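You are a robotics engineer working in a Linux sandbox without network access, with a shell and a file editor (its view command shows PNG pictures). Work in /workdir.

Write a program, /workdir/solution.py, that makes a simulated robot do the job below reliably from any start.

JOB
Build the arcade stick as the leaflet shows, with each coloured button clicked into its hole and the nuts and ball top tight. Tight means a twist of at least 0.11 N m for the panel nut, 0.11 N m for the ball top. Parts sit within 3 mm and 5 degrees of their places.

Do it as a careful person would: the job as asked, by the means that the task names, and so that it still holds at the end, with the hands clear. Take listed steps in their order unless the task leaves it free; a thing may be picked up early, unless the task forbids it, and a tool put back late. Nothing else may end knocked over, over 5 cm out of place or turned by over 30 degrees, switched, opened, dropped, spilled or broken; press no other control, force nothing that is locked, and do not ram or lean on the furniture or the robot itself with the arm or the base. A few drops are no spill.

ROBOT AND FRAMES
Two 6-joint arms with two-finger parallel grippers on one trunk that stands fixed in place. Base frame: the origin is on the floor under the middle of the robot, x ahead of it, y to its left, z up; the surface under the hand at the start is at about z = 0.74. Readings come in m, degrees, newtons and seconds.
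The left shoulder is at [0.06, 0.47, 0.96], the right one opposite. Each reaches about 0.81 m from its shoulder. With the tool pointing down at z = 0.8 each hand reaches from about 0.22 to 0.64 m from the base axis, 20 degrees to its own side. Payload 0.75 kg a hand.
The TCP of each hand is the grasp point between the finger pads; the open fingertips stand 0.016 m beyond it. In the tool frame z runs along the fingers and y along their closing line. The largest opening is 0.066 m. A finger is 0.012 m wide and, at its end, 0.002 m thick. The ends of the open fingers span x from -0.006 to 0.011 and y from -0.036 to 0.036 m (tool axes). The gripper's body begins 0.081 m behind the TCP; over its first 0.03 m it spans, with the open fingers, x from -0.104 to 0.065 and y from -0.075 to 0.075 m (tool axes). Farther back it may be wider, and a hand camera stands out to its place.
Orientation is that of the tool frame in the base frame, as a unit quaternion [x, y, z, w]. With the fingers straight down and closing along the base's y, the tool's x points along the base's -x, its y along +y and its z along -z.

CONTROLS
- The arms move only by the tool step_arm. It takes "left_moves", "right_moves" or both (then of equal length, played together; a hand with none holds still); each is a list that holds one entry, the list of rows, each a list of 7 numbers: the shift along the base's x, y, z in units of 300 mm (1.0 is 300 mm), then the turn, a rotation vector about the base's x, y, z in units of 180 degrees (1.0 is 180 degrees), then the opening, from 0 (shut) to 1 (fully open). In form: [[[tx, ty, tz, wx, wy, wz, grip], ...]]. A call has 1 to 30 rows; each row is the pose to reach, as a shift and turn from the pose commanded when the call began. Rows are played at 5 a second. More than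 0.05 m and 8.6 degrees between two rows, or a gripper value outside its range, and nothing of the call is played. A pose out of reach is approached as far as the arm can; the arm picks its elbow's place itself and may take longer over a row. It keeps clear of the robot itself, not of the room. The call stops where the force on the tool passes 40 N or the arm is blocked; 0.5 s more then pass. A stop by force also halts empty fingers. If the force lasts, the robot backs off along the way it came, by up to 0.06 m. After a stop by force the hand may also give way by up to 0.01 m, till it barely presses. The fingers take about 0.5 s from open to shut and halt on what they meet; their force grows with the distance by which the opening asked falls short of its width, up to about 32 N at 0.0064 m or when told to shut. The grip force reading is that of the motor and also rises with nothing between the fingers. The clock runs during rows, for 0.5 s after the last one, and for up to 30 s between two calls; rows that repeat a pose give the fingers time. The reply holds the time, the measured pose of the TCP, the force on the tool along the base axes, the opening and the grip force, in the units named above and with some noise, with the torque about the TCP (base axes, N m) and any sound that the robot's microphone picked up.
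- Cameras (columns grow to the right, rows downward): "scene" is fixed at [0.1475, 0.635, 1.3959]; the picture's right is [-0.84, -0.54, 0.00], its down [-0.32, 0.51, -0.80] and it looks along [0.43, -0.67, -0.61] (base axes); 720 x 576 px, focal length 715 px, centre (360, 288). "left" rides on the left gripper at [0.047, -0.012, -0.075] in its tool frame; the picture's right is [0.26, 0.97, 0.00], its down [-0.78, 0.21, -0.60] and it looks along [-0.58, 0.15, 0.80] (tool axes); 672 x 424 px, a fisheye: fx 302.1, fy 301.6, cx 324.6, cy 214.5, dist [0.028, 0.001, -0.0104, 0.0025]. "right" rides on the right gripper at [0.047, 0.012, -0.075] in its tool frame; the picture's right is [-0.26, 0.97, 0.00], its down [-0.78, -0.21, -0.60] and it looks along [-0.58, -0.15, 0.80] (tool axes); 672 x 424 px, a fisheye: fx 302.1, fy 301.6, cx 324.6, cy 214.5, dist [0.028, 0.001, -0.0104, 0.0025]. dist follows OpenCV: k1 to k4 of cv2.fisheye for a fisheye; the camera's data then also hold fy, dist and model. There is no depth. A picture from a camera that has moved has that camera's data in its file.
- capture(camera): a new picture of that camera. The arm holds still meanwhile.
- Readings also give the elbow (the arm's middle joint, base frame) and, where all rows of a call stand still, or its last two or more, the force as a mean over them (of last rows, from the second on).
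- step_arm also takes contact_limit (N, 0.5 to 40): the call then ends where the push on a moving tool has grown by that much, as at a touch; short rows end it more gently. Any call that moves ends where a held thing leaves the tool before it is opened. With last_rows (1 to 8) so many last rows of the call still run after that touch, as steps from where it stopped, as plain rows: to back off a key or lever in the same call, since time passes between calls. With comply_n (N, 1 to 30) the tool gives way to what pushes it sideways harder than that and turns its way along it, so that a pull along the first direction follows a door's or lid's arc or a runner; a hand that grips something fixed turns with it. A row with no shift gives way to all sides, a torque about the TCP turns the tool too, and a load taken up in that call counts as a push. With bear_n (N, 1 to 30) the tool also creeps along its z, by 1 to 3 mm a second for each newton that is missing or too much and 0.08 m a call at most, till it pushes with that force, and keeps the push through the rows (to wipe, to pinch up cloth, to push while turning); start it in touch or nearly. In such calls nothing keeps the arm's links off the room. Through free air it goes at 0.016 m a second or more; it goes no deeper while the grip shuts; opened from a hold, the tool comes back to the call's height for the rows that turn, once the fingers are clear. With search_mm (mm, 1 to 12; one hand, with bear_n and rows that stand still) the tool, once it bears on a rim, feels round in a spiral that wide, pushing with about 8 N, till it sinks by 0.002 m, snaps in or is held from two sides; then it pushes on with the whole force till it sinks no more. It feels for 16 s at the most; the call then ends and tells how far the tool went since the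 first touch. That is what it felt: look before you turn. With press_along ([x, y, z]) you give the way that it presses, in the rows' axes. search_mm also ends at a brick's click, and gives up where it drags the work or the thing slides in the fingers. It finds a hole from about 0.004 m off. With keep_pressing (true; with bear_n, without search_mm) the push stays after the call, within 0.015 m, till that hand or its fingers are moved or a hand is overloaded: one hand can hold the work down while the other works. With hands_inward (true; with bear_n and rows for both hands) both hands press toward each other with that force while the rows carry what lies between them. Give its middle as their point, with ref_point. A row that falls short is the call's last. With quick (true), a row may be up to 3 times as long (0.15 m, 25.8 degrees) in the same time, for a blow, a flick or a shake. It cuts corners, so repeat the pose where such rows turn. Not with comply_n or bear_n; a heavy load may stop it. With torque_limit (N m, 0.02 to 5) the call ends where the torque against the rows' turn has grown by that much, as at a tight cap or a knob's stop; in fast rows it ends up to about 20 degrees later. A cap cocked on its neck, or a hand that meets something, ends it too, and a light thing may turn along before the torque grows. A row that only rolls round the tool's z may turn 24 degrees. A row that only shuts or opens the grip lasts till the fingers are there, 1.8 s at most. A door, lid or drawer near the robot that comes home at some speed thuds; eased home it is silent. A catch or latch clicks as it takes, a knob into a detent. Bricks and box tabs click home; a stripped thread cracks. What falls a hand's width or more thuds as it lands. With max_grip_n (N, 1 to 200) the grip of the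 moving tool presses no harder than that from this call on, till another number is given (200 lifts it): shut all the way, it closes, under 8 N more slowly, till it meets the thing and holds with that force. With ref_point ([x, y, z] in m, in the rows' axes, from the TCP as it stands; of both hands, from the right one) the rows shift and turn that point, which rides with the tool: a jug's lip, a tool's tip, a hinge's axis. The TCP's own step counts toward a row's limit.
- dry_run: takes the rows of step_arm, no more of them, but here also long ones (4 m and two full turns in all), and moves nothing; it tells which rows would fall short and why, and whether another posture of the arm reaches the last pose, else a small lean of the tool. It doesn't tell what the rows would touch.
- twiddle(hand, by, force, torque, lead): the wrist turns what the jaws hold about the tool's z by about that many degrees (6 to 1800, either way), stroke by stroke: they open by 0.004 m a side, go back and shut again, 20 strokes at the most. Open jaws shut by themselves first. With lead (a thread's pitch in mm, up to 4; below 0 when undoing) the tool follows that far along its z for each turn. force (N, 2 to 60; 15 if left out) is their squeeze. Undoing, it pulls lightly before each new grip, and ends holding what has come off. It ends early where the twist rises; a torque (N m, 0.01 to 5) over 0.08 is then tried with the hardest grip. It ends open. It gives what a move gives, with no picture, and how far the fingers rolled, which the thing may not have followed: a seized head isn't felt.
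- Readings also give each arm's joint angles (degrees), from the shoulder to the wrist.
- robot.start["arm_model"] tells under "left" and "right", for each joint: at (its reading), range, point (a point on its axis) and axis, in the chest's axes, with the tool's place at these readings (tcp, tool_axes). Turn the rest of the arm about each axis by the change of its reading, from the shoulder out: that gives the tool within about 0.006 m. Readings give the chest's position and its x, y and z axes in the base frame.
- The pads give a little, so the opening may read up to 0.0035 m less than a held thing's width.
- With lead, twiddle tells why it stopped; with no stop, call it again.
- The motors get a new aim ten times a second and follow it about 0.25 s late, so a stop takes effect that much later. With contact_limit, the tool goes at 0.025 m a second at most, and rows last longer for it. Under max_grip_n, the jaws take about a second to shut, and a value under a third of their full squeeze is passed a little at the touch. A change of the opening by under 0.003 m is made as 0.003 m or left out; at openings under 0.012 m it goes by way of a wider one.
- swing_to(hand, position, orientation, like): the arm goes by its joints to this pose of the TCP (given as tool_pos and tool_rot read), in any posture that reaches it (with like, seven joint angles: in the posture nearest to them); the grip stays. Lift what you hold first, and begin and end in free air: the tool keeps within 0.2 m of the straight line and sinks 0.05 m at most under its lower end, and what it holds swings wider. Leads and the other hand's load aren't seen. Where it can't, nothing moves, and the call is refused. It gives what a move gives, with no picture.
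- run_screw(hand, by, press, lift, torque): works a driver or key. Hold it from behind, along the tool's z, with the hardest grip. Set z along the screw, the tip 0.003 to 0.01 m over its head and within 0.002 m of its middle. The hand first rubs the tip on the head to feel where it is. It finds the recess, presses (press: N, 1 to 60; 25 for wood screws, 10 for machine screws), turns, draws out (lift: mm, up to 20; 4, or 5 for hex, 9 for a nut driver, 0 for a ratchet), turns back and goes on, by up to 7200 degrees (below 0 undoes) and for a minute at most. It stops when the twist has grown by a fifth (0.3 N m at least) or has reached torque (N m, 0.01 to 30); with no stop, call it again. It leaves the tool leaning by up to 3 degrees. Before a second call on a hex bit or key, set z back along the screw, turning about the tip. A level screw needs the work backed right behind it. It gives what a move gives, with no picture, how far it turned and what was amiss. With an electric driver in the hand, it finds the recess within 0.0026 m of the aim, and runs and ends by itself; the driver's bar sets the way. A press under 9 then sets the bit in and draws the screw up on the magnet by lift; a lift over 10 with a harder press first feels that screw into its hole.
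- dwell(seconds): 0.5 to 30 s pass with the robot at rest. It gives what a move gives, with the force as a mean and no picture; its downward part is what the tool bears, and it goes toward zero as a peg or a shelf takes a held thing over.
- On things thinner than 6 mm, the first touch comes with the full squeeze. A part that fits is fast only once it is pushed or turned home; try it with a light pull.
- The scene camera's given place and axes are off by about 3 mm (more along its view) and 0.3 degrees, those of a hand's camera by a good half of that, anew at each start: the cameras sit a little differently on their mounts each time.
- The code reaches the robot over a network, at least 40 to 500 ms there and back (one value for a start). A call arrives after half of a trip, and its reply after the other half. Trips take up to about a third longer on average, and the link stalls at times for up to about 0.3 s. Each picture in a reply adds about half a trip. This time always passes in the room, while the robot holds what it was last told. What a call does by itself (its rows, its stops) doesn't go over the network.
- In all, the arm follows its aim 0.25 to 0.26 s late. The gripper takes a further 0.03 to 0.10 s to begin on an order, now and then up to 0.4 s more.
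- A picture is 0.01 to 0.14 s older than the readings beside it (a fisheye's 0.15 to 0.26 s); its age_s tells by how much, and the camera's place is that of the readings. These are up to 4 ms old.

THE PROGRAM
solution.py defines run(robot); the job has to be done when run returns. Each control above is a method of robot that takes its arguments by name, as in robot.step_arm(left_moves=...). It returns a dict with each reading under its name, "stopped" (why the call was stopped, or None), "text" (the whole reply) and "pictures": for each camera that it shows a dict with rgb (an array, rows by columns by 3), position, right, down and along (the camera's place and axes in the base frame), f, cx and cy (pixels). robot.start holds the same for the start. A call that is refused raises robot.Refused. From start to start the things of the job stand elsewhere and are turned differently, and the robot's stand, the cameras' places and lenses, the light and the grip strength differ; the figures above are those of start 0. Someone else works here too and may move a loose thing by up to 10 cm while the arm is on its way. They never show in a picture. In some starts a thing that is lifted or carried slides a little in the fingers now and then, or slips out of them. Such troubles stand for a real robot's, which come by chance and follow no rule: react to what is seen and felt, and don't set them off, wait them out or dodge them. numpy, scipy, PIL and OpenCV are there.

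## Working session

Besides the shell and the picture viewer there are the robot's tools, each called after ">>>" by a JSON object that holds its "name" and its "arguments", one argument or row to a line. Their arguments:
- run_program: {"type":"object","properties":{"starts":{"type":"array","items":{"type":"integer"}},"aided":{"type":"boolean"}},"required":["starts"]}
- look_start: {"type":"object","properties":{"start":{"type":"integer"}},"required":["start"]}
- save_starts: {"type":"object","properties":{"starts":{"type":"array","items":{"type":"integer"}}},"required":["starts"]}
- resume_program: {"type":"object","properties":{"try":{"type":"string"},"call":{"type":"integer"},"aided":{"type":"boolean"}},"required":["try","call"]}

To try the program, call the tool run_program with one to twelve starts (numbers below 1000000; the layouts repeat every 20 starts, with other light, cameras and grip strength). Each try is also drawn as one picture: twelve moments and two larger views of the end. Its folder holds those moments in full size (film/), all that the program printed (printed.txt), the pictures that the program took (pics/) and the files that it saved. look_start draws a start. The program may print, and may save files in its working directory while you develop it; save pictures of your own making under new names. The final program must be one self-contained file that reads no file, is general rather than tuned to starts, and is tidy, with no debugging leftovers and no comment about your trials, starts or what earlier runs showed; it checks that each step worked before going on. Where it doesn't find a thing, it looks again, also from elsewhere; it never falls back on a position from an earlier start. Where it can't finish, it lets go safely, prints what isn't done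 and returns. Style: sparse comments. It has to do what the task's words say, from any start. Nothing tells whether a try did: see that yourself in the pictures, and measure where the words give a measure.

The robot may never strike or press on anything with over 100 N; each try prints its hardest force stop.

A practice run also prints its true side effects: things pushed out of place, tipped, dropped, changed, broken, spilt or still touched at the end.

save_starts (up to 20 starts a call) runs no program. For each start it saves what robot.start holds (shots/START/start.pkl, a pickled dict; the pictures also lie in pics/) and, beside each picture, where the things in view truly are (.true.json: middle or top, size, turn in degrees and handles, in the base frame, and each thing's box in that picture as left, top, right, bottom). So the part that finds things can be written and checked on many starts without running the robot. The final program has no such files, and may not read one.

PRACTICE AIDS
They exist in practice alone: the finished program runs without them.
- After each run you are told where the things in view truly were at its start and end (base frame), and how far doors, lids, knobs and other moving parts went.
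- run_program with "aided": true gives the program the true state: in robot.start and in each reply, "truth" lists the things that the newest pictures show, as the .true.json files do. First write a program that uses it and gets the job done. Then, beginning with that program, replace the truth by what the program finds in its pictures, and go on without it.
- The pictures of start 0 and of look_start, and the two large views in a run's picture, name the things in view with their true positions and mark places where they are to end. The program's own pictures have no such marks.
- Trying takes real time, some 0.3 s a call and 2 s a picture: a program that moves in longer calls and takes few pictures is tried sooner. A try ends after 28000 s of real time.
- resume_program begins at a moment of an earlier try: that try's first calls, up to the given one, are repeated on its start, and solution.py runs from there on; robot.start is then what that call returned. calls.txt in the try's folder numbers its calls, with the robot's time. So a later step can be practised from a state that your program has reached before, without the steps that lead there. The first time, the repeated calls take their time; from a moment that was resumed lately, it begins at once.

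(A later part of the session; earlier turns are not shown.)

```bash
cd /workdir/dev; cat src/a_geom.py src/b_arm.py
```

```text
"""Builds the arcade stick. Poses are in the base frame; the kit's own measures are from the floor under the case's middle."""
import collections
import contextlib
import copy
import functools
import itertools

import cv2
import numpy as np
from scipy import ndimage
from scipy.linalg import block_diag
from scipy.spatial.transform import Rotation

MM = 1e-3
DEG = np.pi / 180
EX, EY, EZ = np.eye(3)
PLANAR = np.array([1, 1, 0, 0, 0, 1])
norm = np.linalg.norm


class Trouble(Exception):
    """A step did not work out."""


def rot(v):
    return cv2.Rodrigues(np.asarray(v, float))[0]


def rotvec(R):
    return Rotation.from_matrix(R).as_rotvec()


def unit(v):
    return v / np.maximum(norm(v, axis=-1, keepdims=True), 1e-12)


def frame(p=(0, 0, 0), R=np.eye(3)):
    T = np.eye(4)
    T[:3, :3], T[:3, 3] = R, p
    return T


def inv(T):
    return frame(-T[:3, :3].T @ T[:3, 3], T[:3, :3].T)


def apply(T, P):
    return np.asarray(P) @ T[:3, :3].T + T[:3, 3]


def moved(T, d, pivot=None):
    """T shifted by d[:3] and turned by d[3:] about the pivot, its own origin if none is given."""
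    pivot = T[:3, 3] if pivot is None else pivot
    R = rot(d[3:])
    return frame(pivot + d[:3] + R @ (T[:3, 3] - pivot), R @ T[:3, :3])


def shifted(T, v):
    return frame(T[:3, 3] + v, T[:3, :3])


def gap(A, B):
    return np.r_[A[:3, 3] - B[:3, 3], rotvec(A[:3, :3] @ B[:3, :3].T)]


def angle(a, b):
    return np.arccos(np.clip(unit(a) @ unit(b), -1, 1))


def wrap(a, period=2 * np.pi):
    return (a + period / 2) % period - period / 2


def heading(v):
    return np.arctan2(v[1], v[0])


def level(a):
    return np.array([np.cos(a), np.sin(a), 0.0])


def spread(shift, turn):
    """Covariance of a pose from its deviations in mm and degrees."""
    return np.diag(np.r_[np.broadcast_to(shift, 3) * MM, np.broadcast_to(turn, 3) * DEG] ** 2 + 1e-12)


class View:
    """A picture with its lens and its camera's pose."""

    GAIN = 30000

    def __init__(self, picture, pose):
        self.rgb, self.pose = picture['rgb'], pose
        self.focal = np.array([picture['f'], picture.get('fy', picture['f'])])
        self.centre = np.array([picture['cx'], picture['cy']])
        self.dist = picture['dist'] if picture.get('model') == 'fisheye' else None
        smooth = cv2.GaussianBlur(self.rgb.astype(np.float32) / 255, (0, 0), 0.8) ** 0.8
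        self.slopes = [cv2.Sobel(smooth, cv2.CV_32F, k, 1 - k, scale=self.GAIN / 8).astype(np.int16) for k in (1, 0)]
        self.free = np.zeros(self.rgb.shape[:2], bool)
        self.free[3:-3, 3:-3] = True
        if self.dist is not None:
            v, u = np.indices(self.free.shape)
            self.free &= np.hypot(u - self.centre[0], v - self.centre[1]) < 325
        self.maps = {}

    @property
    def eye(self):
        return self.pose[:3, 3]

    def bend(self, t):
        (k1, k2, k3, k4), s = self.dist, t * t
        return 1 + s * (k1 + s * (k2 + s * (k3 + s * k4)))

    def project(self, P):
        q = (np.asarray(P) - self.eye) @ self.pose[:3, :3]
        if self.dist is None:
            return q[..., :2] / np.maximum(q[..., 2:], 1e-3) * self.focal + self.centre
        r = np.sqrt(q[..., 0] ** 2 + q[..., 1] ** 2 + 1e-18)
        t = np.arctan2(r, q[..., 2])
        return q[..., :2] * (t * self.bend(np.minimum(t, 1.4)) / r)[..., None] * self.focal + self.centre

    def ray(self, uv):
        m = (np.asarray(uv, float) - self.centre) / self.focal
        if self.dist is None:
            return unit(np.concatenate([m, np.ones_like(m[..., :1])], -1)) @ self.pose[:3, :3].T
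        t = bent = norm(m, axis=-1, keepdims=True)
        for _ in range(5):
            t = bent / self.bend(t)
        return np.concatenate([unit(m) * np.sin(t), np.cos(t)], -1) @ self.pose[:3, :3].T

    def hit(self, uv, z):
        d = self.ray(uv)
        return self.eye + d * ((z - self.eye[2]) / d[..., 2:])

    def shows(self, uv):
        h, w = self.free.shape
        i = np.round(uv).astype(int)
        return self.free[np.clip(i[..., 1], 0, h - 1), np.clip(i[..., 0], 0, w - 1)]

    @staticmethod
    def sample(image, uv):
        grid = uv.reshape(-1, uv.shape[-2], 2).astype(np.float32)
        return cv2.remap(image, grid, None, cv2.INTER_LINEAR).reshape(uv.shape[:-1] + image.shape[2:])

    def normals(self, P, T):
        uv = self.project(P)
        t = unit(self.project(P + T * 1e-4) - uv)
        return uv, np.stack([t[..., 1], -t[..., 0]], -1)

    def flow(self, P, pivot):
        """How the points move in the picture as their body shifts and turns about the pivot."""
        steps = [np.broadcast_to(e, P.shape) for e in np.eye(3)] + [np.cross(e, P - pivot) for e in np.eye(3)]
        return np.moveaxis(self.project(P + 1e-5 * np.array(steps)) - self.project(P), 0, -1) / 1e-5

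    def edge_field(self):
        """For each pixel: how clear an edge it is on, and twice the angle of that edge's normal."""
        gx, gy = (g.astype(np.float32) / self.GAIN for g in self.slopes)
        xx, yy, xy = (np.einsum('ijk,ijk->ij', a, b) for a, b in ((gx, gx), (gy, gy), (gx, gy)))
        return np.clip((np.sqrt(xx + yy) - 0.008) / 0.045, 0, 1) * self.free, np.arctan2(2 * xy, xx - yy)

    def edge_maps(self, blur):
        """For eight directions, how much edge there is around each pixel; at half the size for a wide blur."""
        if blur not in self.maps:
            size, way = self.edge_field()
            maps = [size * np.square(np.square(np.maximum(np.cos(way - np.float32(k * np.pi / 4)), 0))) for k in range(8)]
            if blur >= 2:
                maps = [cv2.resize(m, None, fx=0.5, fy=0.5, interpolation=cv2.INTER_AREA) for m in maps]
            maps = np.array([cv2.GaussianBlur(m, (0, 0), blur / 2 if blur >= 2 else blur) for m in maps])
            self.maps[blur] = (maps - 0.7 * maps.mean(0)).astype(np.float16)
        return self.maps[blur]

    def edge_score(self, uv, n, blur):
        """How well edges with these normals show at these pixels."""
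        maps = self.edge_maps(blur)
        i = (uv + 0.5).astype(np.int32) >> int(blur >= 2)
        way = np.round(np.arctan2(n[..., 1], n[..., 0]) / (np.pi / 8)).astype(int) % 8
        return maps[way, np.clip(i[..., 1], 0, maps.shape[1] - 1), np.clip(i[..., 0], 0, maps.shape[2] - 1)].astype(np.float32)

    def peaks(self, uv, n, reach):
        """Along each normal, at every half pixel: the exact place of an edge there, and its strength."""
        o = np.arange(-reach - 0.5, reach + 0.51, 0.5)
        line = uv[:, None] + o[:, None] * n[:, None]
        gx, gy = (self.sample(g, line) / self.GAIN for g in self.slopes)
        nx, ny = n[:, 0, None, None], n[:, 1, None, None]
        across, along = norm(gx * nx + gy * ny, axis=2), norm(gx * ny - gy * nx, axis=2)
        a, b, c = across[:, :-2], across[:, 1:-1], across[:, 2:]
        peak = (b >= a) & (b > c) & (b > 1.5 * along[:, 1:-1]) & (b > 0.01)
        return o[1:-1] + peak * 0.25 * (a - c) / np.minimum(a - 2 * b + c, -1e-9), peak * b

    def find_edges(self, uv, n, reach):
        """Distance to the likeliest edge along each normal, and its weight."""
        off, size = self.peaks(uv, n, reach)
        best = np.arange(len(uv)), (np.sqrt(np.minimum(size, 0.12)) * np.exp(-0.5 * (off / (0.6 * reach)) ** 2)).argmax(1)
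        return off[best], np.minimum(size[best] / 0.04, 1)


class Shape:
    """Edges, round sides and solid blocks of a body. Sizes are given in mm."""

    step = 1.2

    def __init__(self):
        self.P, self.T, self.W = np.zeros((0, 3)), np.zeros((0, 3)), np.zeros(0)
        self.boxes, self.drums, self.sides, self.balls = [], [], [], []

    def add(self, P, T, weight):
        self.P, self.T = np.vstack([self.P, P * MM]), np.vstack([self.T, np.broadcast_to(T, P.shape)])
        self.W = np.r_[self.W, np.full(len(P), weight)]

    def line(self, a, b, weight=1.0):
        a, b = np.array(a, float), np.array(b, float)
        n = max(2, int(norm(b - a) / self.step))
        self.add(a + (b - a) * ((np.arange(n) + 0.5) / n)[:, None], unit(b - a), weight)

    def loop(self, corners, z, weight=1.0):
        for a, b in zip(corners, corners[1:] + corners[:1]):
            self.line((*a, z), (*b, z), weight)

    def circle(self, centre, r, weight=1.0, start=0.0, span=2 * np.pi):
        n = max(int(1.6 * span), int(r * span / self.step))
        a = start + span * (np.arange(n) + 0.5) / n
        self.add(np.array(centre) + r * np.c_[np.cos(a), np.sin(a), 0 * a], np.c_[-np.sin(a), np.cos(a), 0 * a], weight)

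    def outline(self, x, y, z, r=0.0, weight=1.0):
        for k in range(2):
            self.line((x[k], y[0] + r, z), (x[k], y[1] - r, z), weight)
            self.line((x[0] + r, y[k], z), (x[1] - r, y[k], z), weight)
        if r > 2:
            for k, c in enumerate([(x[1] - r, y[1] - r), (x[0] + r, y[1] - r), (x[0] + r, y[0] + r), (x[1] - r, y[0] + r)]):
                self.circle((*c, z), r, weight, k * np.pi / 2, np.pi / 2)

    def solid(self, x, y, z):
        self.boxes.append(np.sort(np.array([x, y, z], float)).T * MM)

    def box(self, x, y, z, weight=1.0):
        self.solid(x, y, z)
        for h in z:
            self.outline(x, y, h, 0, weight)
        for c in itertools.product(x, y):
            self.line((*c, z[0]), (*c, z[1]), weight)

    def drum(self, r, z, at=(0, 0), rims=(1.0, 1.0), weight=1.0):
        self.drums.append(np.array([*at, r, *z]) * MM)
        if weight:
            self.sides.append((self.drums[-1], weight))
        for h, w in zip(z, rims):
            if w:
                self.circle((*at, h), r, w)

    def bounds(self):
        corners = self.boxes + [[(x - r, y - r, z0), (x + r, y + r, z1)] for x, y, r, z0, z1 in self.drums]
        corners = np.vstack(corners + [[centre - r, centre + r] for centre, r in self.balls])
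        return corners.min(0), corners.max(0)

    def edges(self, eye):
        """Points, tangents and weights of the edges, with the outlines of round parts as the eye sees them."""
        P, T, W = [self.P], [self.T], [self.W]
        for (x, y, r, z0, z1), weight in self.sides:
            d = eye[:2] - (x, y)
            if norm(d) > 1.2 * r:
                n = max(1, int((z1 - z0) / MM / self.step))
                for a in heading(d) + np.array([-1, 1]) * np.arccos(r / norm(d)):
                    P.append(r * level(a) + np.c_[np.full(n, x), np.full(n, y), z0 + (z1 - z0) * (np.arange(n) + 0.5) / n])
                    T.append(np.tile(EZ, (n, 1)))
                    W.append(np.full(n, weight))
        for centre, r in self.balls:
            d = eye - centre
            e1 = unit(np.cross(d, (0.3, 0.5, 0.1)))
            e2, a, k = np.cross(unit(d), e1), np.arange(90)[:, None] * np.pi / 45, r * r / (d @ d)
            P.append(centre + k * d + r * np.sqrt(1 - k) * (np.cos(a) * e1 + np.sin(a) * e2))
            T.append(np.cos(a) * e2 - np.sin(a) * e1)
            W.append(np.ones(90))
        return np.vstack(P), np.vstack(T), np.concatenate(W)

    def hides(self, P, eye, grow=-0.3 * MM):
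        """Which points lie behind the solids."""
        d = (eye - P)[:, None] + 1e-12
        hidden = np.zeros(len(P), bool)
        if self.boxes:
            B = np.array(self.boxes)
            a, b = (B[:, 0] - grow - P[:, None]) / d, (B[:, 1] + grow - P[:, None]) / d
            hidden |= (np.maximum(np.minimum(a, b).max(2), 0) < np.minimum(np.maximum(a, b).min(2), 1)).any(1)
        if self.drums:
            x, y, r, z0, z1 = np.array(self.drums).T
            px, py, dd = P[:, :1] - x, P[:, 1:2] - y, (d[..., :2] ** 2).sum(2)
            mid = -(px * d[..., 0] + py * d[..., 1]) / dd
            half = np.sqrt(np.maximum(mid ** 2 - (px ** 2 + py ** 2 - (r + grow) ** 2) / dd, 0))
            a, b = (z0 - grow - P[:, 2:]) / d[..., 2], (z1 + grow - P[:, 2:]) / d[..., 2]
            first = np.maximum(np.maximum(np.minimum(a, b), mid - half), 0)
            hidden |= (first < np.minimum(np.minimum(np.maximum(a, b), mid + half), 1)).any(1)
        for centre, r in self.balls:
            t = np.clip(((centre - P) * d[:, 0]).sum(1) / (d[:, 0] ** 2).sum(1), 0, 1)
            hidden |= norm(P + t[:, None] * d[:, 0] - centre, axis=1) < r + grow
        return hidden

    def skin(self):
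        """Some points on the outside of a part, whose underside is flat."""
        P = np.vstack([self.edges(eye)[0] for eye in np.eye(3)])
        return np.maximum(P[::max(1, len(P) // 250)], (-1, -1, 0))

    def distance(self, P):
        """Distance of each point from the solids, below zero inside."""
        best = np.full(len(P), 1.0)
        parts = []
        if self.boxes:
            B = np.array(self.boxes)
            parts.append(np.maximum(B[:, 0] - P[:, None], P[:, None] - B[:, 1]))
        if self.drums:
            x, y, r, z0, z1 = np.array(self.drums).T
            parts.append(np.stack([np.hypot(P[:, :1] - x, P[:, 1:2] - y) - r, np.maximum(z0 - P[:, 2:], P[:, 2:] - z1)], -1))
        for out in parts:
            best = np.minimum(best, (norm(np.maximum(out, 0), axis=2) + np.minimum(out.max(2), 0)).min(1))
        for centre, r in self.balls:
            best = np.minimum(best, norm(P - centre, axis=1) - r)
        return best


class Thing:
    def __init__(self, kind, shape, pose, colour=None):
        self.kind, self.shape, self.pose, self.colour = kind, shape, pose, colour
        self.fitted = self.checked = False

    @property
    def at(self):
        return self.pose[:3, 3]

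    @property
    def axis(self):
        return self.pose[:3, 2]

    @property
    def name(self):
        return f'{self.colour} button' if self.kind == 'button' else self.kind

    @property
    def tilt(self):
        return angle(self.axis, EZ)

    @property
    def middle(self):
        return apply(self.pose, sum(self.shape.bounds) / 2)

    @property
    def size(self):
        return (self.shape.bounds[1] - self.shape.bounds[0]).max()

    def distance(self, P):
        return self.shape.distance(apply(inv(self.pose), P))

    def hides(self, P, eye, grow):
        back = inv(self.pose)
        return self.shape.hides(apply(back, P), apply(back, eye), grow)

    def put(self, pose):
        other = copy.copy(self)
        other.pose = pose
        return other


def seen_edges(view, things, others=()):
    """The edges of the things that neither they, the others nor the fingers hide."""
    parts = []
    for thing in things:
        P, T, W = thing.shape.edges(apply(inv(thing.pose), view.eye))
        parts.append((apply(thing.pose, P), T @ thing.pose[:3, :3].T, W))
    P, T, W = (np.concatenate(x) for x in zip(*parts))
    uv = view.project(P)
    length = np.cumsum(np.minimum(norm(view.project(P + T * Shape.step * MM) - uv, axis=1) / 4, 1))
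    keep = np.nonzero(view.shows(uv) & (np.diff(np.floor(length), prepend=0) > 0))[0]
    for group, grow in ((things, -0.3 * MM), (others, 0.7 * MM)):
        for thing in group:
            keep = keep[~thing.hides(P[keep], view.eye, grow)]
< truncated lines 375-535 >
...elf, robot, name):
        self.robot, self.name = robot, name
        self.side = 1 if name == 'right' else -1
        self.signs = np.array([self.side, 1, 1, self.side, 1, self.side])
        model = robot.start['arm_model'][name]
        shoulder, elbow, wrist = (np.array(model['point'][k]) for k in (1, 3, 5))
        self.shoulder = shoulder + np.round(robot.start['chest position'], 3)
        self.links = norm(elbow - shoulder), norm(wrist - elbow), norm(model['tcp'] - wrist)
        out = level(self.side * model['at'][0] * DEG)
        self.crook = np.arctan2((elbow - shoulder) @ out, (elbow - shoulder)[2]) - model['at'][1] * DEG
        mirror = np.diag([1.0, self.side, 1, 1])
        self.mount = mirror @ MOUNT @ np.diag([self.side, 1.0, 1, 1])
        self.offsets, self.seen, self.creep, self.shunned = np.zeros(6), [], 0.0, []
        self.solve()
        self.sag, self.band = self.SAG.copy(), self.BAND.copy()
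        self.opening, self.held, self.grip, self.grasp, self.heard = OPEN, None, None, None, ''
        self.trim, self.trims, self.trimmed_at = np.zeros(6), 0, np.zeros(6)
        self.read(robot.start)
        self.aim, self.adrift = self.forward(self.q)[0], False

    def forward(self, q):
        """Tool pose and Jacobian."""
        yaw = rot(EZ * q[0])
        fore = yaw @ rot(EY * (q[1] + q[2]))
        elbow = self.shoulder + self.links[0] * yaw @ (np.sin(q[1] + self.crook), 0, np.cos(q[1] + self.crook))
        wrist = elbow + self.links[1] * fore[:, 2]
        hand = fore @ rot(EZ * q[3]) @ rot(EY * q[4])
        tcp = wrist + self.links[2] * hand[:, 2]
        axes = np.array([EZ, yaw[:, 1], yaw[:, 1], fore[:, 2], hand[:, 1], hand[:, 2]])
        places = np.array([self.shoulder, self.shoulder, elbow, wrist, wrist, wrist])
        return frame(tcp, hand @ rot(EZ * q[5])), np.vstack([np.cross(axes, tcp - places).T, axes.T])

    def inverse(self, T):
        a, b, c = self.links
        w = T[:3, 3] - c * T[:3, 2] - self.shoulder
        d = min(norm(w), a + b - 1e-5)
        upper = angle(w, EZ) - np.arccos(np.clip((a * a + d * d - b * b) / (2 * a * d), -1, 1))
        fore = upper + np.pi - np.arccos(np.clip((a * a + b * b - d * d) / (2 * a * b), -1, 1))
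        R = (rot(EZ * heading(w)) @ rot(EY * fore)).T @ T[:3, :3]
        return np.array([heading(w), upper - self.crook, fore - upper + self.crook, np.arctan2(R[1, 2], R[0, 2]),
                         np.arccos(np.clip(R[2, 2], -1, 1)), np.arctan2(R[2, 1], -R[2, 0])])

    def room(self, T):
        """How far the joints stay from their limits."""
        q = self.inverse(shifted(T, -self.theta[6:9])) - self.offsets
        return np.minimum(q - LIMITS[:, 0], LIMITS[:, 1] - q).min()

    def reaches(self, T):
        if self.room(T) < -3 * DEG:
            raise Trouble(f'the {self.name} hand does not reach that far')

    def basis(self, q):
        """The modelled pose, and how each of the arm's unknown errors would move it."""
        T, J = self.forward(q + self.offsets)
        tips = [np.r_[np.cross(e, T[:3, 3] - self.shoulder), e] for e in (EX, EY)]
        return T, np.c_[J, np.eye(6)[:, :3], np.transpose(tips), np.kron(np.eye(2), T[:3, :3])]

    def nearness(self, q):
        return np.array([np.exp(-0.5 * (norm(q - s[0]) / 0.3) ** 2) for s in self.seen])

    def solve(self):
        """Gaussian regression of the tool poses seen in pictures on the joint readings."""
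        n = len(self.seen)
        self.theta, self.alpha, self.creeps = np.zeros(len(self.PRIOR)), np.zeros((n, 6)), np.array([s[3] for s in self.seen])
        for _ in range(2 if n else 0):
            poses, F = zip(*[self.basis(q) for q, *_ in self.seen])
            self.F = np.vstack(F)
            mean = np.r_[-self.offsets, self.theta[6:] * 0]
            y = np.concatenate([gap(s[1], T) for s, T in zip(self.seen, poses)]) - self.F @ mean
            K = (self.F * self.PRIOR ** 2) @ self.F.T + np.kron([self.nearness(s[0]) for s in self.seen], self.LOCAL)
            K += np.kron(np.minimum.outer(self.creeps, self.creeps), self.CREEP)
            for i, s in enumerate(self.seen):
                K[6 * i:6 * i + 6, 6 * i:6 * i + 6] += s[2] + spread(0.15, 0.03) * min(n - i, 6)
            self.gain = np.linalg.inv(K)
            self.alpha = (self.gain @ y).reshape(n, 6)
            self.theta = mean + self.PRIOR ** 2 * (self.F.T @ self.alpha.ravel())
            self.offsets = self.offsets + self.theta[:6]
            self.theta[:6] = 0

    def learn(self, pose, cov):
        self.seen = [s for s in self.seen if norm(s[0] - self.q) > 0.03 or np.trace(s[2]) < 0.3 * np.trace(cov)]
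        self.seen.append((self.q.copy(), pose, cov, self.creep))
        if len(self.seen) > 60:
            self.seen.pop(int(np.argmax([self.nearness(s[0]).sum() for s in self.seen[:-12]])))
        self.solve()
        odd = [a @ np.linalg.solve(self.gain[6 * i:6 * i + 6, 6 * i:6 * i + 6], a) for i, a in enumerate(self.alpha)]
        if len(odd) > 4 and max(odd[:-1]) > max(30, odd[-1]):
            note('odd', np.argmax(odd[:-1]), max(odd[:-1]))
            self.seen.pop(int(np.argmax(odd[:-1])))
            self.solve()

    def unlearn(self):
        """Drops what was learnt since the case was first pushed."""
        self.seen, self.creep = [s for s in self.seen if not s[3]], 0.0
        self.solve()

    def error(self, q):
        T, F = self.basis(q)
        return T, F @ self.theta + self.LOCAL @ (self.nearness(q) @ self.alpha) + self.CREEP @ (self.creeps @ self.alpha)

    def doubt(self):
        F = self.basis(self.q)[1]
        cov = (F * self.PRIOR ** 2) @ F.T + self.LOCAL + self.creep * self.CREEP
        if self.seen:
            k = (F * self.PRIOR ** 2) @ self.F.T + np.kron(self.nearness(self.q), self.LOCAL) + np.kron(self.creeps, self.CREEP)
            cov = cov - k @ self.gain @ k.T
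        return cov + spread(0.4, 0.1)

    @property
    def pose(self):
        return moved(*self.error(self.q))

    @property
    def at(self):
        return self.pose[:3, 3]

    def joints(self, T):
        """The readings at which the tool truly stands at T."""
        q = self.inverse(T) - self.offsets
        for _ in range(2):
            q = self.inverse(moved(T, -self.error(q)[1])) - self.offsets
        return q

    def read(self, reply):
        self.reply = reply
        name = self.name
        q = np.delete(reply[name + '_joint angles'], 2) * self.signs * DEG
        told = frame(reply[name + '_tool_pos'], Rotation.from_quat(reply[name + '_tool_rot']).as_matrix())
        T, J = self.forward(q)
        weight = np.linalg.inv(spread(0.05, 0.05))
        self.q = q + np.linalg.solve(J.T @ weight @ J + np.eye(6) / (0.035 * DEG) ** 2, J.T @ weight @ gap(told, T))
        self.width = reply[name + '_gripper_width']
        self.force = np.array(reply.get(name + '_mean force', reply[name + '_wrist_force']))
        self.torque = np.array(reply[name + '_ft_torque'])
        if self.held:
            self.held.pose = self.pose @ self.grasp

    def send(self, aims, width=None, **options):
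        """Plays the commanded poses, adding rows where a step is too long."""
        rows, last = [], self.aim
        self.opening = self.opening if width is None else width
        for T in aims:
            d = gap(T, last)
            n = int(max(norm(d[:3]) / 0.047, norm(d[3:]) / (8.3 * DEG))) + 1
            rows += [moved(last, d * k / n) for k in range(1, n + 1)]
            last = T
        while rows:
            part, rows = rows[:30], rows[30:]
            moves = [[*(gap(T, self.aim) / np.repeat([0.3, np.pi], 3)).tolist(), float(np.clip(self.opening / OPEN, 0, 1))] for T in part]
            try:
                reply = self.robot.step_arm(**{self.name + '_moves': [moves]}, **options)
            except self.robot.Refused as refusal:
                raise Trouble(f'the {self.name} hand may not go there: {refusal}') from None
            self.aim = part[-1]
            self.read(reply)
            self.heard += reply.get('heard') or ''
            if reply['stopped'] or 'out of reach' in reply['text']:
                self.aim, self.adrift = self.drive(self.q, 0), True
                if reply['stopped'] and 'torque_limit' in options:
                    return
                self.shunned.append(self.inverse(aims[-1]))
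                raise Trouble(f"the {self.name} hand did not get through: {reply['stopped'] or 'out of reach'}")

    def drive(self, q, way):
        """The command that brings the joints to q when they come the given ways."""
        return self.forward(q + (self.sag + self.band * way) * self.burden(q))[0]

    def burden(self, q):
        """The shoulder's sag and band grow with the lever of the arm's weight."""
        lever = 0.53 * np.sin(q[1] + self.crook) + 0.32 * np.sin(q[1] + q[2]) + 0.15 * np.sin(q[1] + q[2] + q[4] * np.cos(q[3]))
        return np.array([1, (0.1 + lever) / 0.9, 1, 1, 1, 1])

    def follow(self, path, width=None, rest=True, free=True, wait=False, **options):
        """Leads the joints along a path at the edge of their friction bands; at rest they are left in the middle."""
        aims, way = [self.aim] * 2 * wait, np.zeros(6)
        for q, last in zip(path, [self.q] + list(path)):
            way = np.clip(way + (q - last) / (0.02 * DEG), -1, 1)
            aims.append(self.drive(q, way))
        far = np.abs(path[-1] - self.q) > 1.5 * DEG
        self.send(aims + aims[-1:] * 2 + [self.drive(path[-1], 0)] * rest, width, **options)
        if free:
            miss = far * np.clip(path[-1] - self.q, -0.5 * DEG, 0.5 * DEG)
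            self.sag += 0.15 * miss
            self.band = np.maximum(self.band + 0.1 * miss * way, 0.5 * self.BAND)

    def settle(self, T, within=0.4 * MM, points=((0, 0, 0),), tries=5):
        """Comes down to T again and again along one short way, trimmed by the misses, till the points on the tool are there."""
        self.reaches(T)
        q = self.joints(T)
        lead = 5 * MM * EZ + 1.5 * MM * level(q[0] + np.pi / 2)
        way = np.sign(q - self.joints(shifted(T, lead)))
        if norm(q - self.trimmed_at) > 0.08:
            self.trim, self.trims = np.zeros(6), 0
        self.trimmed_at = q
        for k in range(tries):
            aim = moved(self.drive(q, way), self.trim)
            back = self.forward(self.inverse(shifted(aim, lead)) - way * (2 * self.band * self.burden(q) + self.EXTRA))[0]
            self.send([back, back] + [shifted(aim, lead * s) for s in (1, 0.6, 0.25, 0, 0)])
            miss, off = gap(T, self.pose), apply(T, points) - apply(self.pose, points)
            note('settle', k, mmdeg(miss), off.mean(0) * 1e3)
            if norm(miss[:3]) > 12 * MM:
                break
            self.trims += 1
            self.trim = np.clip(self.trim + miss * max(0.3, 1 / self.trims), -self.TRIM, self.TRIM)
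            if norm(off[:, :2], axis=1).max() < within and abs(miss[2]) < 1.5 * MM and norm(miss[3:]) < 1 * DEG:
                return True
        return False

    def nudged(self, d, pivot=None):
        """The command that moves the tool by d from where the last one took it, its joints going on the ways they came."""
        return self.forward(self.inverse(self.aim) + self.joints(moved(self.pose, d, pivot)) - self.joints(self.pose))[0]

    def sink(self, z, give=3 * MM, step=4 * MM):
        """Lowers a settled tool to the height z, or till it lags by `give`; tells how far above z it stays."""
        lag = 0
        while self.at[2] - z > 0.5 * MM and lag < give:
            before = self.at[2]
            drop = np.clip(before - z, MM, step)
            self.send([self.nudged(np.r_[-drop * s * EZ, 0, 0, 0]) for s in (0.5, 1, 1)])
            lag = 0.85 * lag + drop - (before - self.at[2])
            note('sink', self.at * 1e3, 'lag %.1f' % (lag * 1e3), self.force)
        return self.at[2] - z

    def line(self, T, speed, start=None):
        start = self.pose if start is None else start
        d = gap(T, start)
        n = int(max(norm(d[:3]) / speed / 0.2, norm(d[3:]) / (6 * DEG))) + 1
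        ease = [k / n for k in range(1, n)] + ([1 - 0.3 / n] if n > 1 else []) + [1]
        return [self.joints(moved(start, d * s)) for s in ease]

    def move(self, T, speed=0.1, **options):
        self.follow(self.line(T, speed), **options)

    def arc(self, T, start):
        """A path by the joints; for free air."""
        start = self.joints(start)
        d = self.joints(T) - start
        n = int(max(np.abs(d * (2.5, 2.5, 1.5, 1, 1, 1)).max() / (7 * DEG), 1)) + 1
        return [start + d * (0.5 * s + 0.25 - 0.25 * np.cos(np.pi * s)) for s in np.arange(1, n + 1) / n]

    def within_reach(self, T):
        """T, drawn toward the shoulder as far as the elbow needs."""
        wrist = T[:3, 3] - self.links[2] * T[:3, 2] - self.shoulder
        return shifted(T, -unit(wrist * (1, 1, 0)) * max(0, norm(wrist) - 0.588) * 1.05)

    def jaws(self, width, force=None, rows=2):
        self.send([self.aim] * rows, width, **({'max_grip_n': force} if force else {}))

    def take_over(self, T):
        """An absolute move, after which the commanded pose is known exactly."""
        like = np.insert(self.inverse(T) * self.signs / DEG, 2, 0).tolist()
        self.adrift = False
        with contextlib.suppress(self.robot.Refused):
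            self.read(self.robot.swing_to(hand=self.name, position=T[:3, 3].tolist(),
                                          orientation=Rotation.from_matrix(T[:3, :3]).as_quat().tolist(), like=like))
            self.aim = T

    def picture(self):
        return self.robot.capture(camera=self.name)['pictures'][self.name]

    def view(self):
        view = View(self.picture(), self.pose @ self.mount)
        view.tool, view.width = self.pose, self.width
        mask = np.zeros(view.free.shape, np.uint8)
        for side in (1, -1):
            corners = apply(view.tool, finger_corners(self.width, side))
            for V in np.concatenate([corners[:-1], corners[1:]], 1):
                between = V[:, None, None] + (V[:, None] - V[:, None, None]) * np.linspace(0, 1, 4)[:, None]
                cv2.fillConvexPoly(mask, cv2.convexHull(np.round(view.project(between.reshape(-1, 3))).astype(np.int32)), 1)
        view.free &= cv2.dilate(mask, np.ones((7, 7), np.uint8)) == 0
        return view

    def find_mount(self, shots):
        """Fits the camera's place on the hand to the fingertips in (picture, opening) shots."""
        views = [View(picture, self.mount) for picture, _ in shots]
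        sets = [finger_shape(width).edges(EZ) for _, width in shots]
        pivot, cov = self.mount[:3, 3], spread(2.0, 0.15)
        starts, step = guesses(views, sets, pivot, cov, 4)
        fit = max((Fit(views, sets, pivot, cov, d, (6, 4, 3, 2, 2)) for d in starts), key=lambda f: f.merit)
        if fit.share > 0.4:
            self.mount = inv(moved(np.eye(4), fit.d, pivot)) @ self.mount
        return fit
```

```bash
cd /workdir/dev; sed -n 372,494p src/a_geom.py; sed -n 1,42p src/b_arm.py; cat src/c_kit.py
```

```text
    for group, grow in ((things, -0.3 * MM), (others, 0.7 * MM)):
        for thing in group:
            keep = keep[~thing.hides(P[keep], view.eye, grow)]
    return P[keep], T[keep], W[keep]


class Fit:
    """The motion d about a pivot that lays model edges on those of the pictures; each picture may slip by `slack` pixels."""

    def __init__(self, views, sets, pivot, cov, d, reaches, slack=1e-3):
        self.pivot, slips = pivot, np.eye(len(views))
        prior, x = block_diag(np.linalg.inv(cov), np.eye(2 * len(views)) / slack ** 2), np.r_[d, np.zeros(2 * len(views))]
        for reach in reaches:
            motion, rows = moved(np.eye(4), x[:6], pivot), []
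            for view, (P, T, W), own in zip(views, sets, slips):
                P = apply(motion, P)
                uv, n = view.normals(P, T @ motion[:3, :3].T)
                off, w = view.find_edges(uv + own @ x[6:].reshape(-1, 2), n, reach)
                rows.append((np.c_[np.einsum('ij,ijk->ik', n, view.flow(P, pivot + x[:3])), np.kron(own, n)], off, w * W, W))
            J, off, w, W = (np.concatenate(column) for column in zip(*rows))
            step = 0 * x
            for scale in (0.5, 0.35, 0.3):
                soft = w / (1 + ((off - J @ step) / (scale * reach)) ** 2) ** 2
                info = (J.T * soft) @ J
                step = np.linalg.solve(info + prior, (J.T * soft) @ off - prior @ x)
            x = x + step
        self.d, self.info, self.cov, self.count = x[:6], info[:6, :6], np.linalg.inv(info + prior)[:6, :6], W.sum()
        self.matched = (w * np.exp(-((off - J @ step) / 0.9) ** 2)).sum()
        self.share = self.matched / self.count
        self.merit = self.matched - 0.5 * x @ prior @ x
        self.unbiased = self.d + np.linalg.solve(self.info + np.linalg.inv(spread(30, 10)), prior[:6] @ x)


def guesses(views, sets, pivot, cov, count):
    """The likeliest motions on a grid over the directions in which the picture is most in doubt."""
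    sizes, axes = np.linalg.eigh(cov)
    root = axes * np.sqrt(np.maximum(sizes, 0))
    thin = max(1, sum(len(s[0]) for s in sets) // 350)
    data = [(view, *view.normals(P[::thin], T[::thin]), view.flow(P[::thin], pivot), W[::thin])
            for view, (P, T, W) in zip(views, sets)]
    A = np.vstack([np.einsum('ij,ijk->ik', n, flow) for _, _, n, flow, _ in data]) @ root
    _, pixels, ways = np.linalg.svd(A / np.sqrt(len(A)), full_matrices=False)
    for step in (1.5, 2.5, 4.0, 6.0):
        halves = (2.7 * pixels[:4] / step + 0.5).astype(int)
        if np.prod(2 * halves + 1) < 9000:
            break
    grid = np.stack(np.meshgrid(*[np.arange(-h, h + 1) for h in halves], indexing='ij'), -1) * step / pixels[:4]
    D = grid @ ways[:4] @ root.T
    score = sum(view.edge_score(uv + (D @ flow.reshape(-1, 6).T).reshape(D.shape[:-1] + (-1, 2)), n, max(1.5, 0.8 * step)) @ W
                for view, uv, n, flow, W in data)
    score = score * np.exp(-0.015 * (grid ** 2).sum(-1))
    peak = score == ndimage.maximum_filter(score, 3)
    return D[peak][np.argsort(-score[peak])[:count]], step


def rivals(views, sets, pivot, cov, d, count=160, reach=16):
    """The best of many quick fits that start from around d."""
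    motion, prior, rows = moved(np.eye(4), d, pivot), np.linalg.inv(cov), []
    thin = max(1, sum(len(s[0]) for s in sets) // 300)
    for view, (P, T, W) in zip(views, sets):
        P = apply(motion, P[::thin])
        uv, n = view.normals(P, T[::thin] @ motion[:3, :3].T)
        rows.append((np.einsum('ij,ijk->ik', n, view.flow(P, pivot + d[:3])), *view.peaks(uv, n, reach), thin * W[::thin]))
    J, off, size, W = (np.concatenate(x) for x in zip(*rows))
    size, outer, points = np.minimum(size / 0.04, 1), (J[:, :, None] * J[:, None]).reshape(-1, 36), np.arange(len(J))
    root = np.linalg.cholesky(np.linalg.inv(J.T @ J / len(J) / 5 ** 2 + prior))
    D = np.random.default_rng(0).normal(size=(count, 6)) @ root.T
    for blur in (2.5, 1.7, 1.1, 0.7):
        mass, pull = (ndimage.gaussian_filter1d(x, 2 * blur, mode='constant') * 5 * blur for x in (size, size * off))
        pull = pull / (mass + 1e-9)
        for _ in range(3):
            at = points, np.clip(np.round(2 * (D @ J.T + reach)).astype(int), 0, 4 * reach)
            w = W * np.minimum(mass[at], 1)
            D = np.linalg.solve((w @ outer).reshape(-1, 6, 6) + prior, ((w * pull[at]) @ J - prior @ d)[..., None])[..., 0]
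    merit = w.sum(1) - 0.5 * (((d + D) @ prior) * (d + D)).sum(1)
    best = []
    for k in np.argsort(-merit)[:30]:
        if all(np.abs(J @ (D[k] - other)).max() > 2 for other in best):
            best.append(D[k])
    return d + np.array(best[:3])


def align(views, things, cov, others=(), pivot=None, tries=3):
    """Fits things, as one rigid body, to the pictures; None where too little of them is in view."""
    pivot = things[0].at if pivot is None else pivot

    def edges(d):
        there = [t.put(moved(t.pose, d, pivot)) for t in things]
        back = inv(moved(np.eye(4), d, pivot))
        found = [(v, seen_edges(v, there, others)) for v in views]
        found = [(v, (apply(back, P), T @ back[:3, :3].T, W)) for v, (P, T, W) in found if len(P) > 5]
        return tuple(zip(*found)) if sum(len(s[0]) for _, s in found) > 15 else None

    def best_of(starts, reaches):
        return max((Fit(*data, pivot, cov, d, reaches) for d in starts), key=lambda f: f.merit)

    data = edges(np.zeros(6))
    if data is None:
        return None
    starts, step = guesses(*data, pivot, cov, tries)
    best = best_of(starts, (2 * step + 1, step + 2, 3, 2))
    for _ in range(3):
        data = edges(best.d)
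        if data is None:
            return None
        last = Fit(*data, pivot, cov, best.d, (3, 2, 2))
        best = best_of(rivals(*data, pivot, cov, last.d), (3, 2, 2))
        if best.merit < 1.02 * last.merit:
            return max(best, last, key=lambda f: f.merit)
    return best


def scan(views, things, offsets, blur, count):
    """How well the things' edges show when they are shifted by each offset, and how much edge is in view."""
    score, weight = np.zeros(len(offsets)), 0.0
    for view in views:
        P, T, W = seen_edges(view, things)
        thin = max(1, len(P) // count)
        if len(P) > 3:
            P, T, W = P[::thin], T[::thin], W[::thin] * thin
            score += view.edge_score(view.project(P + offsets[:, None]), view.normals(P, T)[1], blur) @ W
            weight += W.sum()
    return score, weight


FINGER = np.array([(16, -1.5, 8.3, 0, 2.1), (-15, -13, 15.5, 3, 15.5), (-30, -18.5, 22.5, 4.6, 21),
                   (-42, -25.5, 32.5, 5, 24), (-58, -23.5, 29.5, 5, 25), (-78, -20.5, 25.5, 5, 25)]) * MM
MOUNT = frame((0.047, 0.012, -0.075), rot(EZ * 14.85 * DEG) @ rot(EY * -36.63 * DEG) @ rot(EZ * 90 * DEG))
LIMITS = np.array([(-100, 150), (-90, 67.5), (24, 160), (-160, 160), (12, 121), (-171, 171)]) * DEG
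OPEN = 0.066


def finger_corners(width, side):
    return np.array([[(x, side * (y + width / 2), z) for x in (x0, x1) for y in (y0, y1)] for z, x0, x1, y0, y1 in FINGER])


def finger_shape(width):
    shape, w = Shape(), width / MM / 2
    for s in (1, -1):
        shape.line((5.25, s * w, 16), (-0.15, s * w, 16), 2.0)
        shape.line((8.65, s * (w + 2.9), 14.1), (14.55, s * (w + 15.5), -15))
        shape.line((-2.05, s * (w + 0.15), 14.2), (-18.05, s * (w + 4.6), -30))
    return shape


def tool_turn(way, lean, roll=0.0):
    """Tool axes for fingers that lean from straight down toward the heading; with no roll the camera is under them."""
    return rot(EZ * way) @ rot(EY * (np.pi - lean)) @ rot(EZ * roll)


class Arm:
    """One arm: its kinematics, what pictures have taught about its errors, and moves that allow for its friction."""

    PRIOR = np.r_[np.array([1.0, 1.0, 1.0, 2.5, 2.5, 2.5]) * DEG, 7 * MM, 7 * MM, 4 * MM, [0.4 * DEG] * 2, [1 * MM] * 3, [0.2 * DEG] * 3]
    LOCAL = spread(0.6, 0.15)
    # What one push on the case may add to the variance of its place, and so to that of every pose found from it.
    CREEP = spread((0.7, 0.7, 0), (0, 0, 0.15))
    # A moving joint trails its aim by the sag, and by the band against its way.
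    SAG = np.array([0, -1.3, -0.35, 0, -0.15, 0]) * DEG
    BAND = np.array([0.17, 0.92, 0.36, 0.1, 0.12, 0.13]) * DEG
    TRIM = np.repeat([7 * MM, 1.5 * DEG], 3)
    EXTRA = np.array([0.05, 0.6, 0.15, 0.2, 0.2, 0.2]) * DEG

    def __init__(self, robot, name):
        self.robot, self.name = robot, name


TABLE, MAT, RIM = 0.740, 0.750, 0.800
STUDS = [(x, y) for y in (-104, 104) for x in (-64, 64)]
HOLES = [(u, v - 38 * near) for near in (0, 1) for u, v in ((-14, 20), (20, 32), (56, 32), (92, 26))]
COLOURS = ['blue', 'red', 'yellow', 'white', 'white', 'yellow', 'blue', 'red']
TRAY_HOLES = [(x, y) for y in (-182, -236, -290) for x in (-41, 11, 63) if (x, y) != (-41, -290)]
POCKET = (2, 70)
POSTS = [(-48, 8), (-48, -68)]


def case_shape():
    s = Shape()
    x, y, wall, top, floor = 77.9, 117.9, 3.8, 800, 758
    s.outline((-x, x), (-y, y), top, 13)
    quarter = [(x - wall, 92.1), (52.1, 92.1), (52.1, y - wall)]
    inner = [(a * p[0], b * p[1]) for a, b in ((1, 1), (-1, 1), (-1, -1), (1, -1)) for p in quarter[::a * b]]
    s.loop(inner, top)
    s.loop(inner, floor)
    for a in (1, -1):
        s.solid((a * x, a * (x - wall)), (13 - y, y - 13), (750, top))
        s.solid((13 - x, x - 13), (a * y, a * (y - wall)), (750, top))
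        s.solid((POCKET[0] + a * 22.6, POCKET[0] + a * 25.5), (POCKET[1] - 25.5, POCKET[1] + 25.5), (floor, 772))
        s.solid((POCKET[0] - 25.5, POCKET[0] + 25.5), (POCKET[1] + a * 22.6, POCKET[1] + a * 25.5), (floor, 772))
        s.line((-78.5, a * 30.2, 772), (-78.5, a * 30.2, 785.2), 0.7)
        s.line((-78.5, -30.2, 778.6 + a * 6.6), (-78.5, 30.2, 778.6 + a * 6.6), 0.7)
        for b in (1, -1):
            s.solid((a * 52.1, a * (x - wall)), (b * 92.1, b * (y - wall)), (750, top))
            s.line((a * 52.1, b * 92.1, floor), (a * 52.1, b * 92.1, top), 0.4)
            s.drum(13, (750, top), (a * (x - 13), b * (y - 13)), (0, 0), 0)
    s.solid((wall - x, x - wall), (wall - y, y - wall), (750, floor))
    for half, z in itertools.product((22.6, 25.5), (floor, 772)):
        s.outline((POCKET[0] - half, POCKET[0] + half), (POCKET[1] - half, POCKET[1] + half), z, 0, 0.8)
    for at in STUDS:
        s.drum(2.8, (top, 809.3), at, (0, 0), 0.5)
        s.circle((*at, 810), 2.1, 0.5)
    for at in POSTS:
        s.drum(3.9, (floor, 764), at, (0.6, 0.6), 0.6)
    return s


def bench_shape():
    s = Shape()
    s.solid((-260, 500), (-700, 700), (700, 740))
    s.outline((-204.5, 94.5), (-329.6, 329.6), 749.7)
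    s.solid((-204.5, 94.5), (-329.6, 329.6), (740, 749.7))
    s.outline((-62.1, 84.2), (-311.3, -159), 755, 0, 0.7)
    s.solid((-62.1, 84.2), (-311.3, -159), (750, 755))
    return s


def tray_shape():
    s = Shape()
    s.solid((-62.1, 84.2), (-311.3, -159), (750, 755))
    for at in TRAY_HOLES:
        s.circle((*at, 755), 10.5)
    return s


def room_shape():
    """The leaflet's easel and the nests, as far as the hands must mind them."""
    s = Shape()
    s.solid((-150, 200), (350, 600), (740, 800))
    for k in range(4):
        s.solid((108 + 22 * k, 400), (-275, 275), (740, 800 + 60 * k))
    for x, y in itertools.product((-171, -129), (65, 115)):
        s.solid((x - 4, x + 4), (y - 3, y + 3), (750, 764))
    s.drum(10, (750, 760), (-167, -165))
    for at in ((-163, -100), (-163, -235)):
        s.drum(3, (750, 762), at)
    return s


def body_shape():
    """The robot's platform and the arms' columns, from its chest, with the margin that the hands must keep."""
    s = Shape()
    s.solid((-400, 176), (-600, 600), (-205, -98))
    for y in (-470, 470):
        s.drum(85, (-110, 290), (60, y), (0, 0), 0)
    return s


def panel_shape():
    s = Shape()
    s.outline((-118, 118), (-78, 78), 3, 13.5)
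    s.outline((-118, 118), (-78, 78), 0, 13.5, 0.4)
    s.solid((-118, 118), (-65, 65), (0, 3))
    s.solid((-105, 105), (-78, 78), (0, 3))
    for at in HOLES:
        s.circle((*at, 3), 14.9)
    s.circle((-70, 2, 3), 10.8)
    for x, y in STUDS:
        s.circle((y, x, 3), 3.4)
        s.drum(13.5, (0, 3), (y, x), (0, 0), 0)
    return s


def board_shape():
    s = Shape()
    s.outline((-20, 20), (-45, 45), 1.6, 1)
    s.solid((-20, 20), (-45, 45), (0, 1.6))
    for k in (1, -1):
        s.circle((0, k * 38, 1.6), 2.05)
        s.box((k * 11.4, k * 18.6), (-16, 28), (1.6, 8.9))
    s.box((6, 18), (-42, -26), (1.6, 11.7))
    s.box((-5, 5), (3, 13), (1.6, 2.6), 0.5)
    return s


def joystick_shape():
    s = Shape()
    s.box((-35, 35), (-27, 27), (38.4, 40))
    s.box((-21.2, 21.2), (-21.2, 21.2), (3.4, 38.4))
    s.box((-21.8, 21.8), (-21.8, 21.8), (0, 3.4))
    s.drum(8.2, (40, 43), rims=(0.5, 1))
    s.drum(4.5, (43, 78.7), rims=(0, 0.6))
    s.drum(3, (80.2, 87.3), rims=(0.4, 0.4))
    s.circle((0, 0, 88), 2.4, 0.6)
    return s


def button_shape():
    s = Shape()
    s.drum(9.9, (0.4, 5.7), rims=(0.7, 0), weight=0.7)
    s.circle((0, 0, 5.35), 9.9)
    s.drum(13, (5.7, 7.8), rims=(0.4, 0), weight=0)
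    s.drum(14.55, (7.8, 24.2), rims=(0.6, 0))
    s.drum(16.5, (24.2, 26), rims=(0, 0), weight=0)
    s.circle((0, 0, 25), 16.65)
    s.drum(12.1, (26, 29.5), rims=(0.5, 0.4), weight=0.5)
    return s


def nut_shape():
    s = Shape()
    s.drum(9, (0, 2), rims=(0, 0), weight=0)
    s.drum(10.9, (2, 11.8), rims=(0.4, 0), weight=0.4)
    s.circle((0, 0, 12.3), 10.2)
    return s


def ring_shape(outer, inner, height):
    s = Shape()
    s.drum(outer, (0, height), rims=(height > 3, 1))
    s.circle((0, 0, height), inner, 0.6)
    return s


def ball_shape():
    s = Shape()
    s.balls.append((np.array([0, 0, 15.5]) * MM, 17.3 * MM))
    return s


SHAPES = {'joystick': joystick_shape(), 'board': board_shape(), 'panel': panel_shape(), 'nut': nut_shape(),
          'button': button_shape(), 'sleeve': ring_shape(6.2, 4.7, 35.5), 'washer': ring_shape(18.9, 7, 1.6), 'ball': ball_shape()}
```

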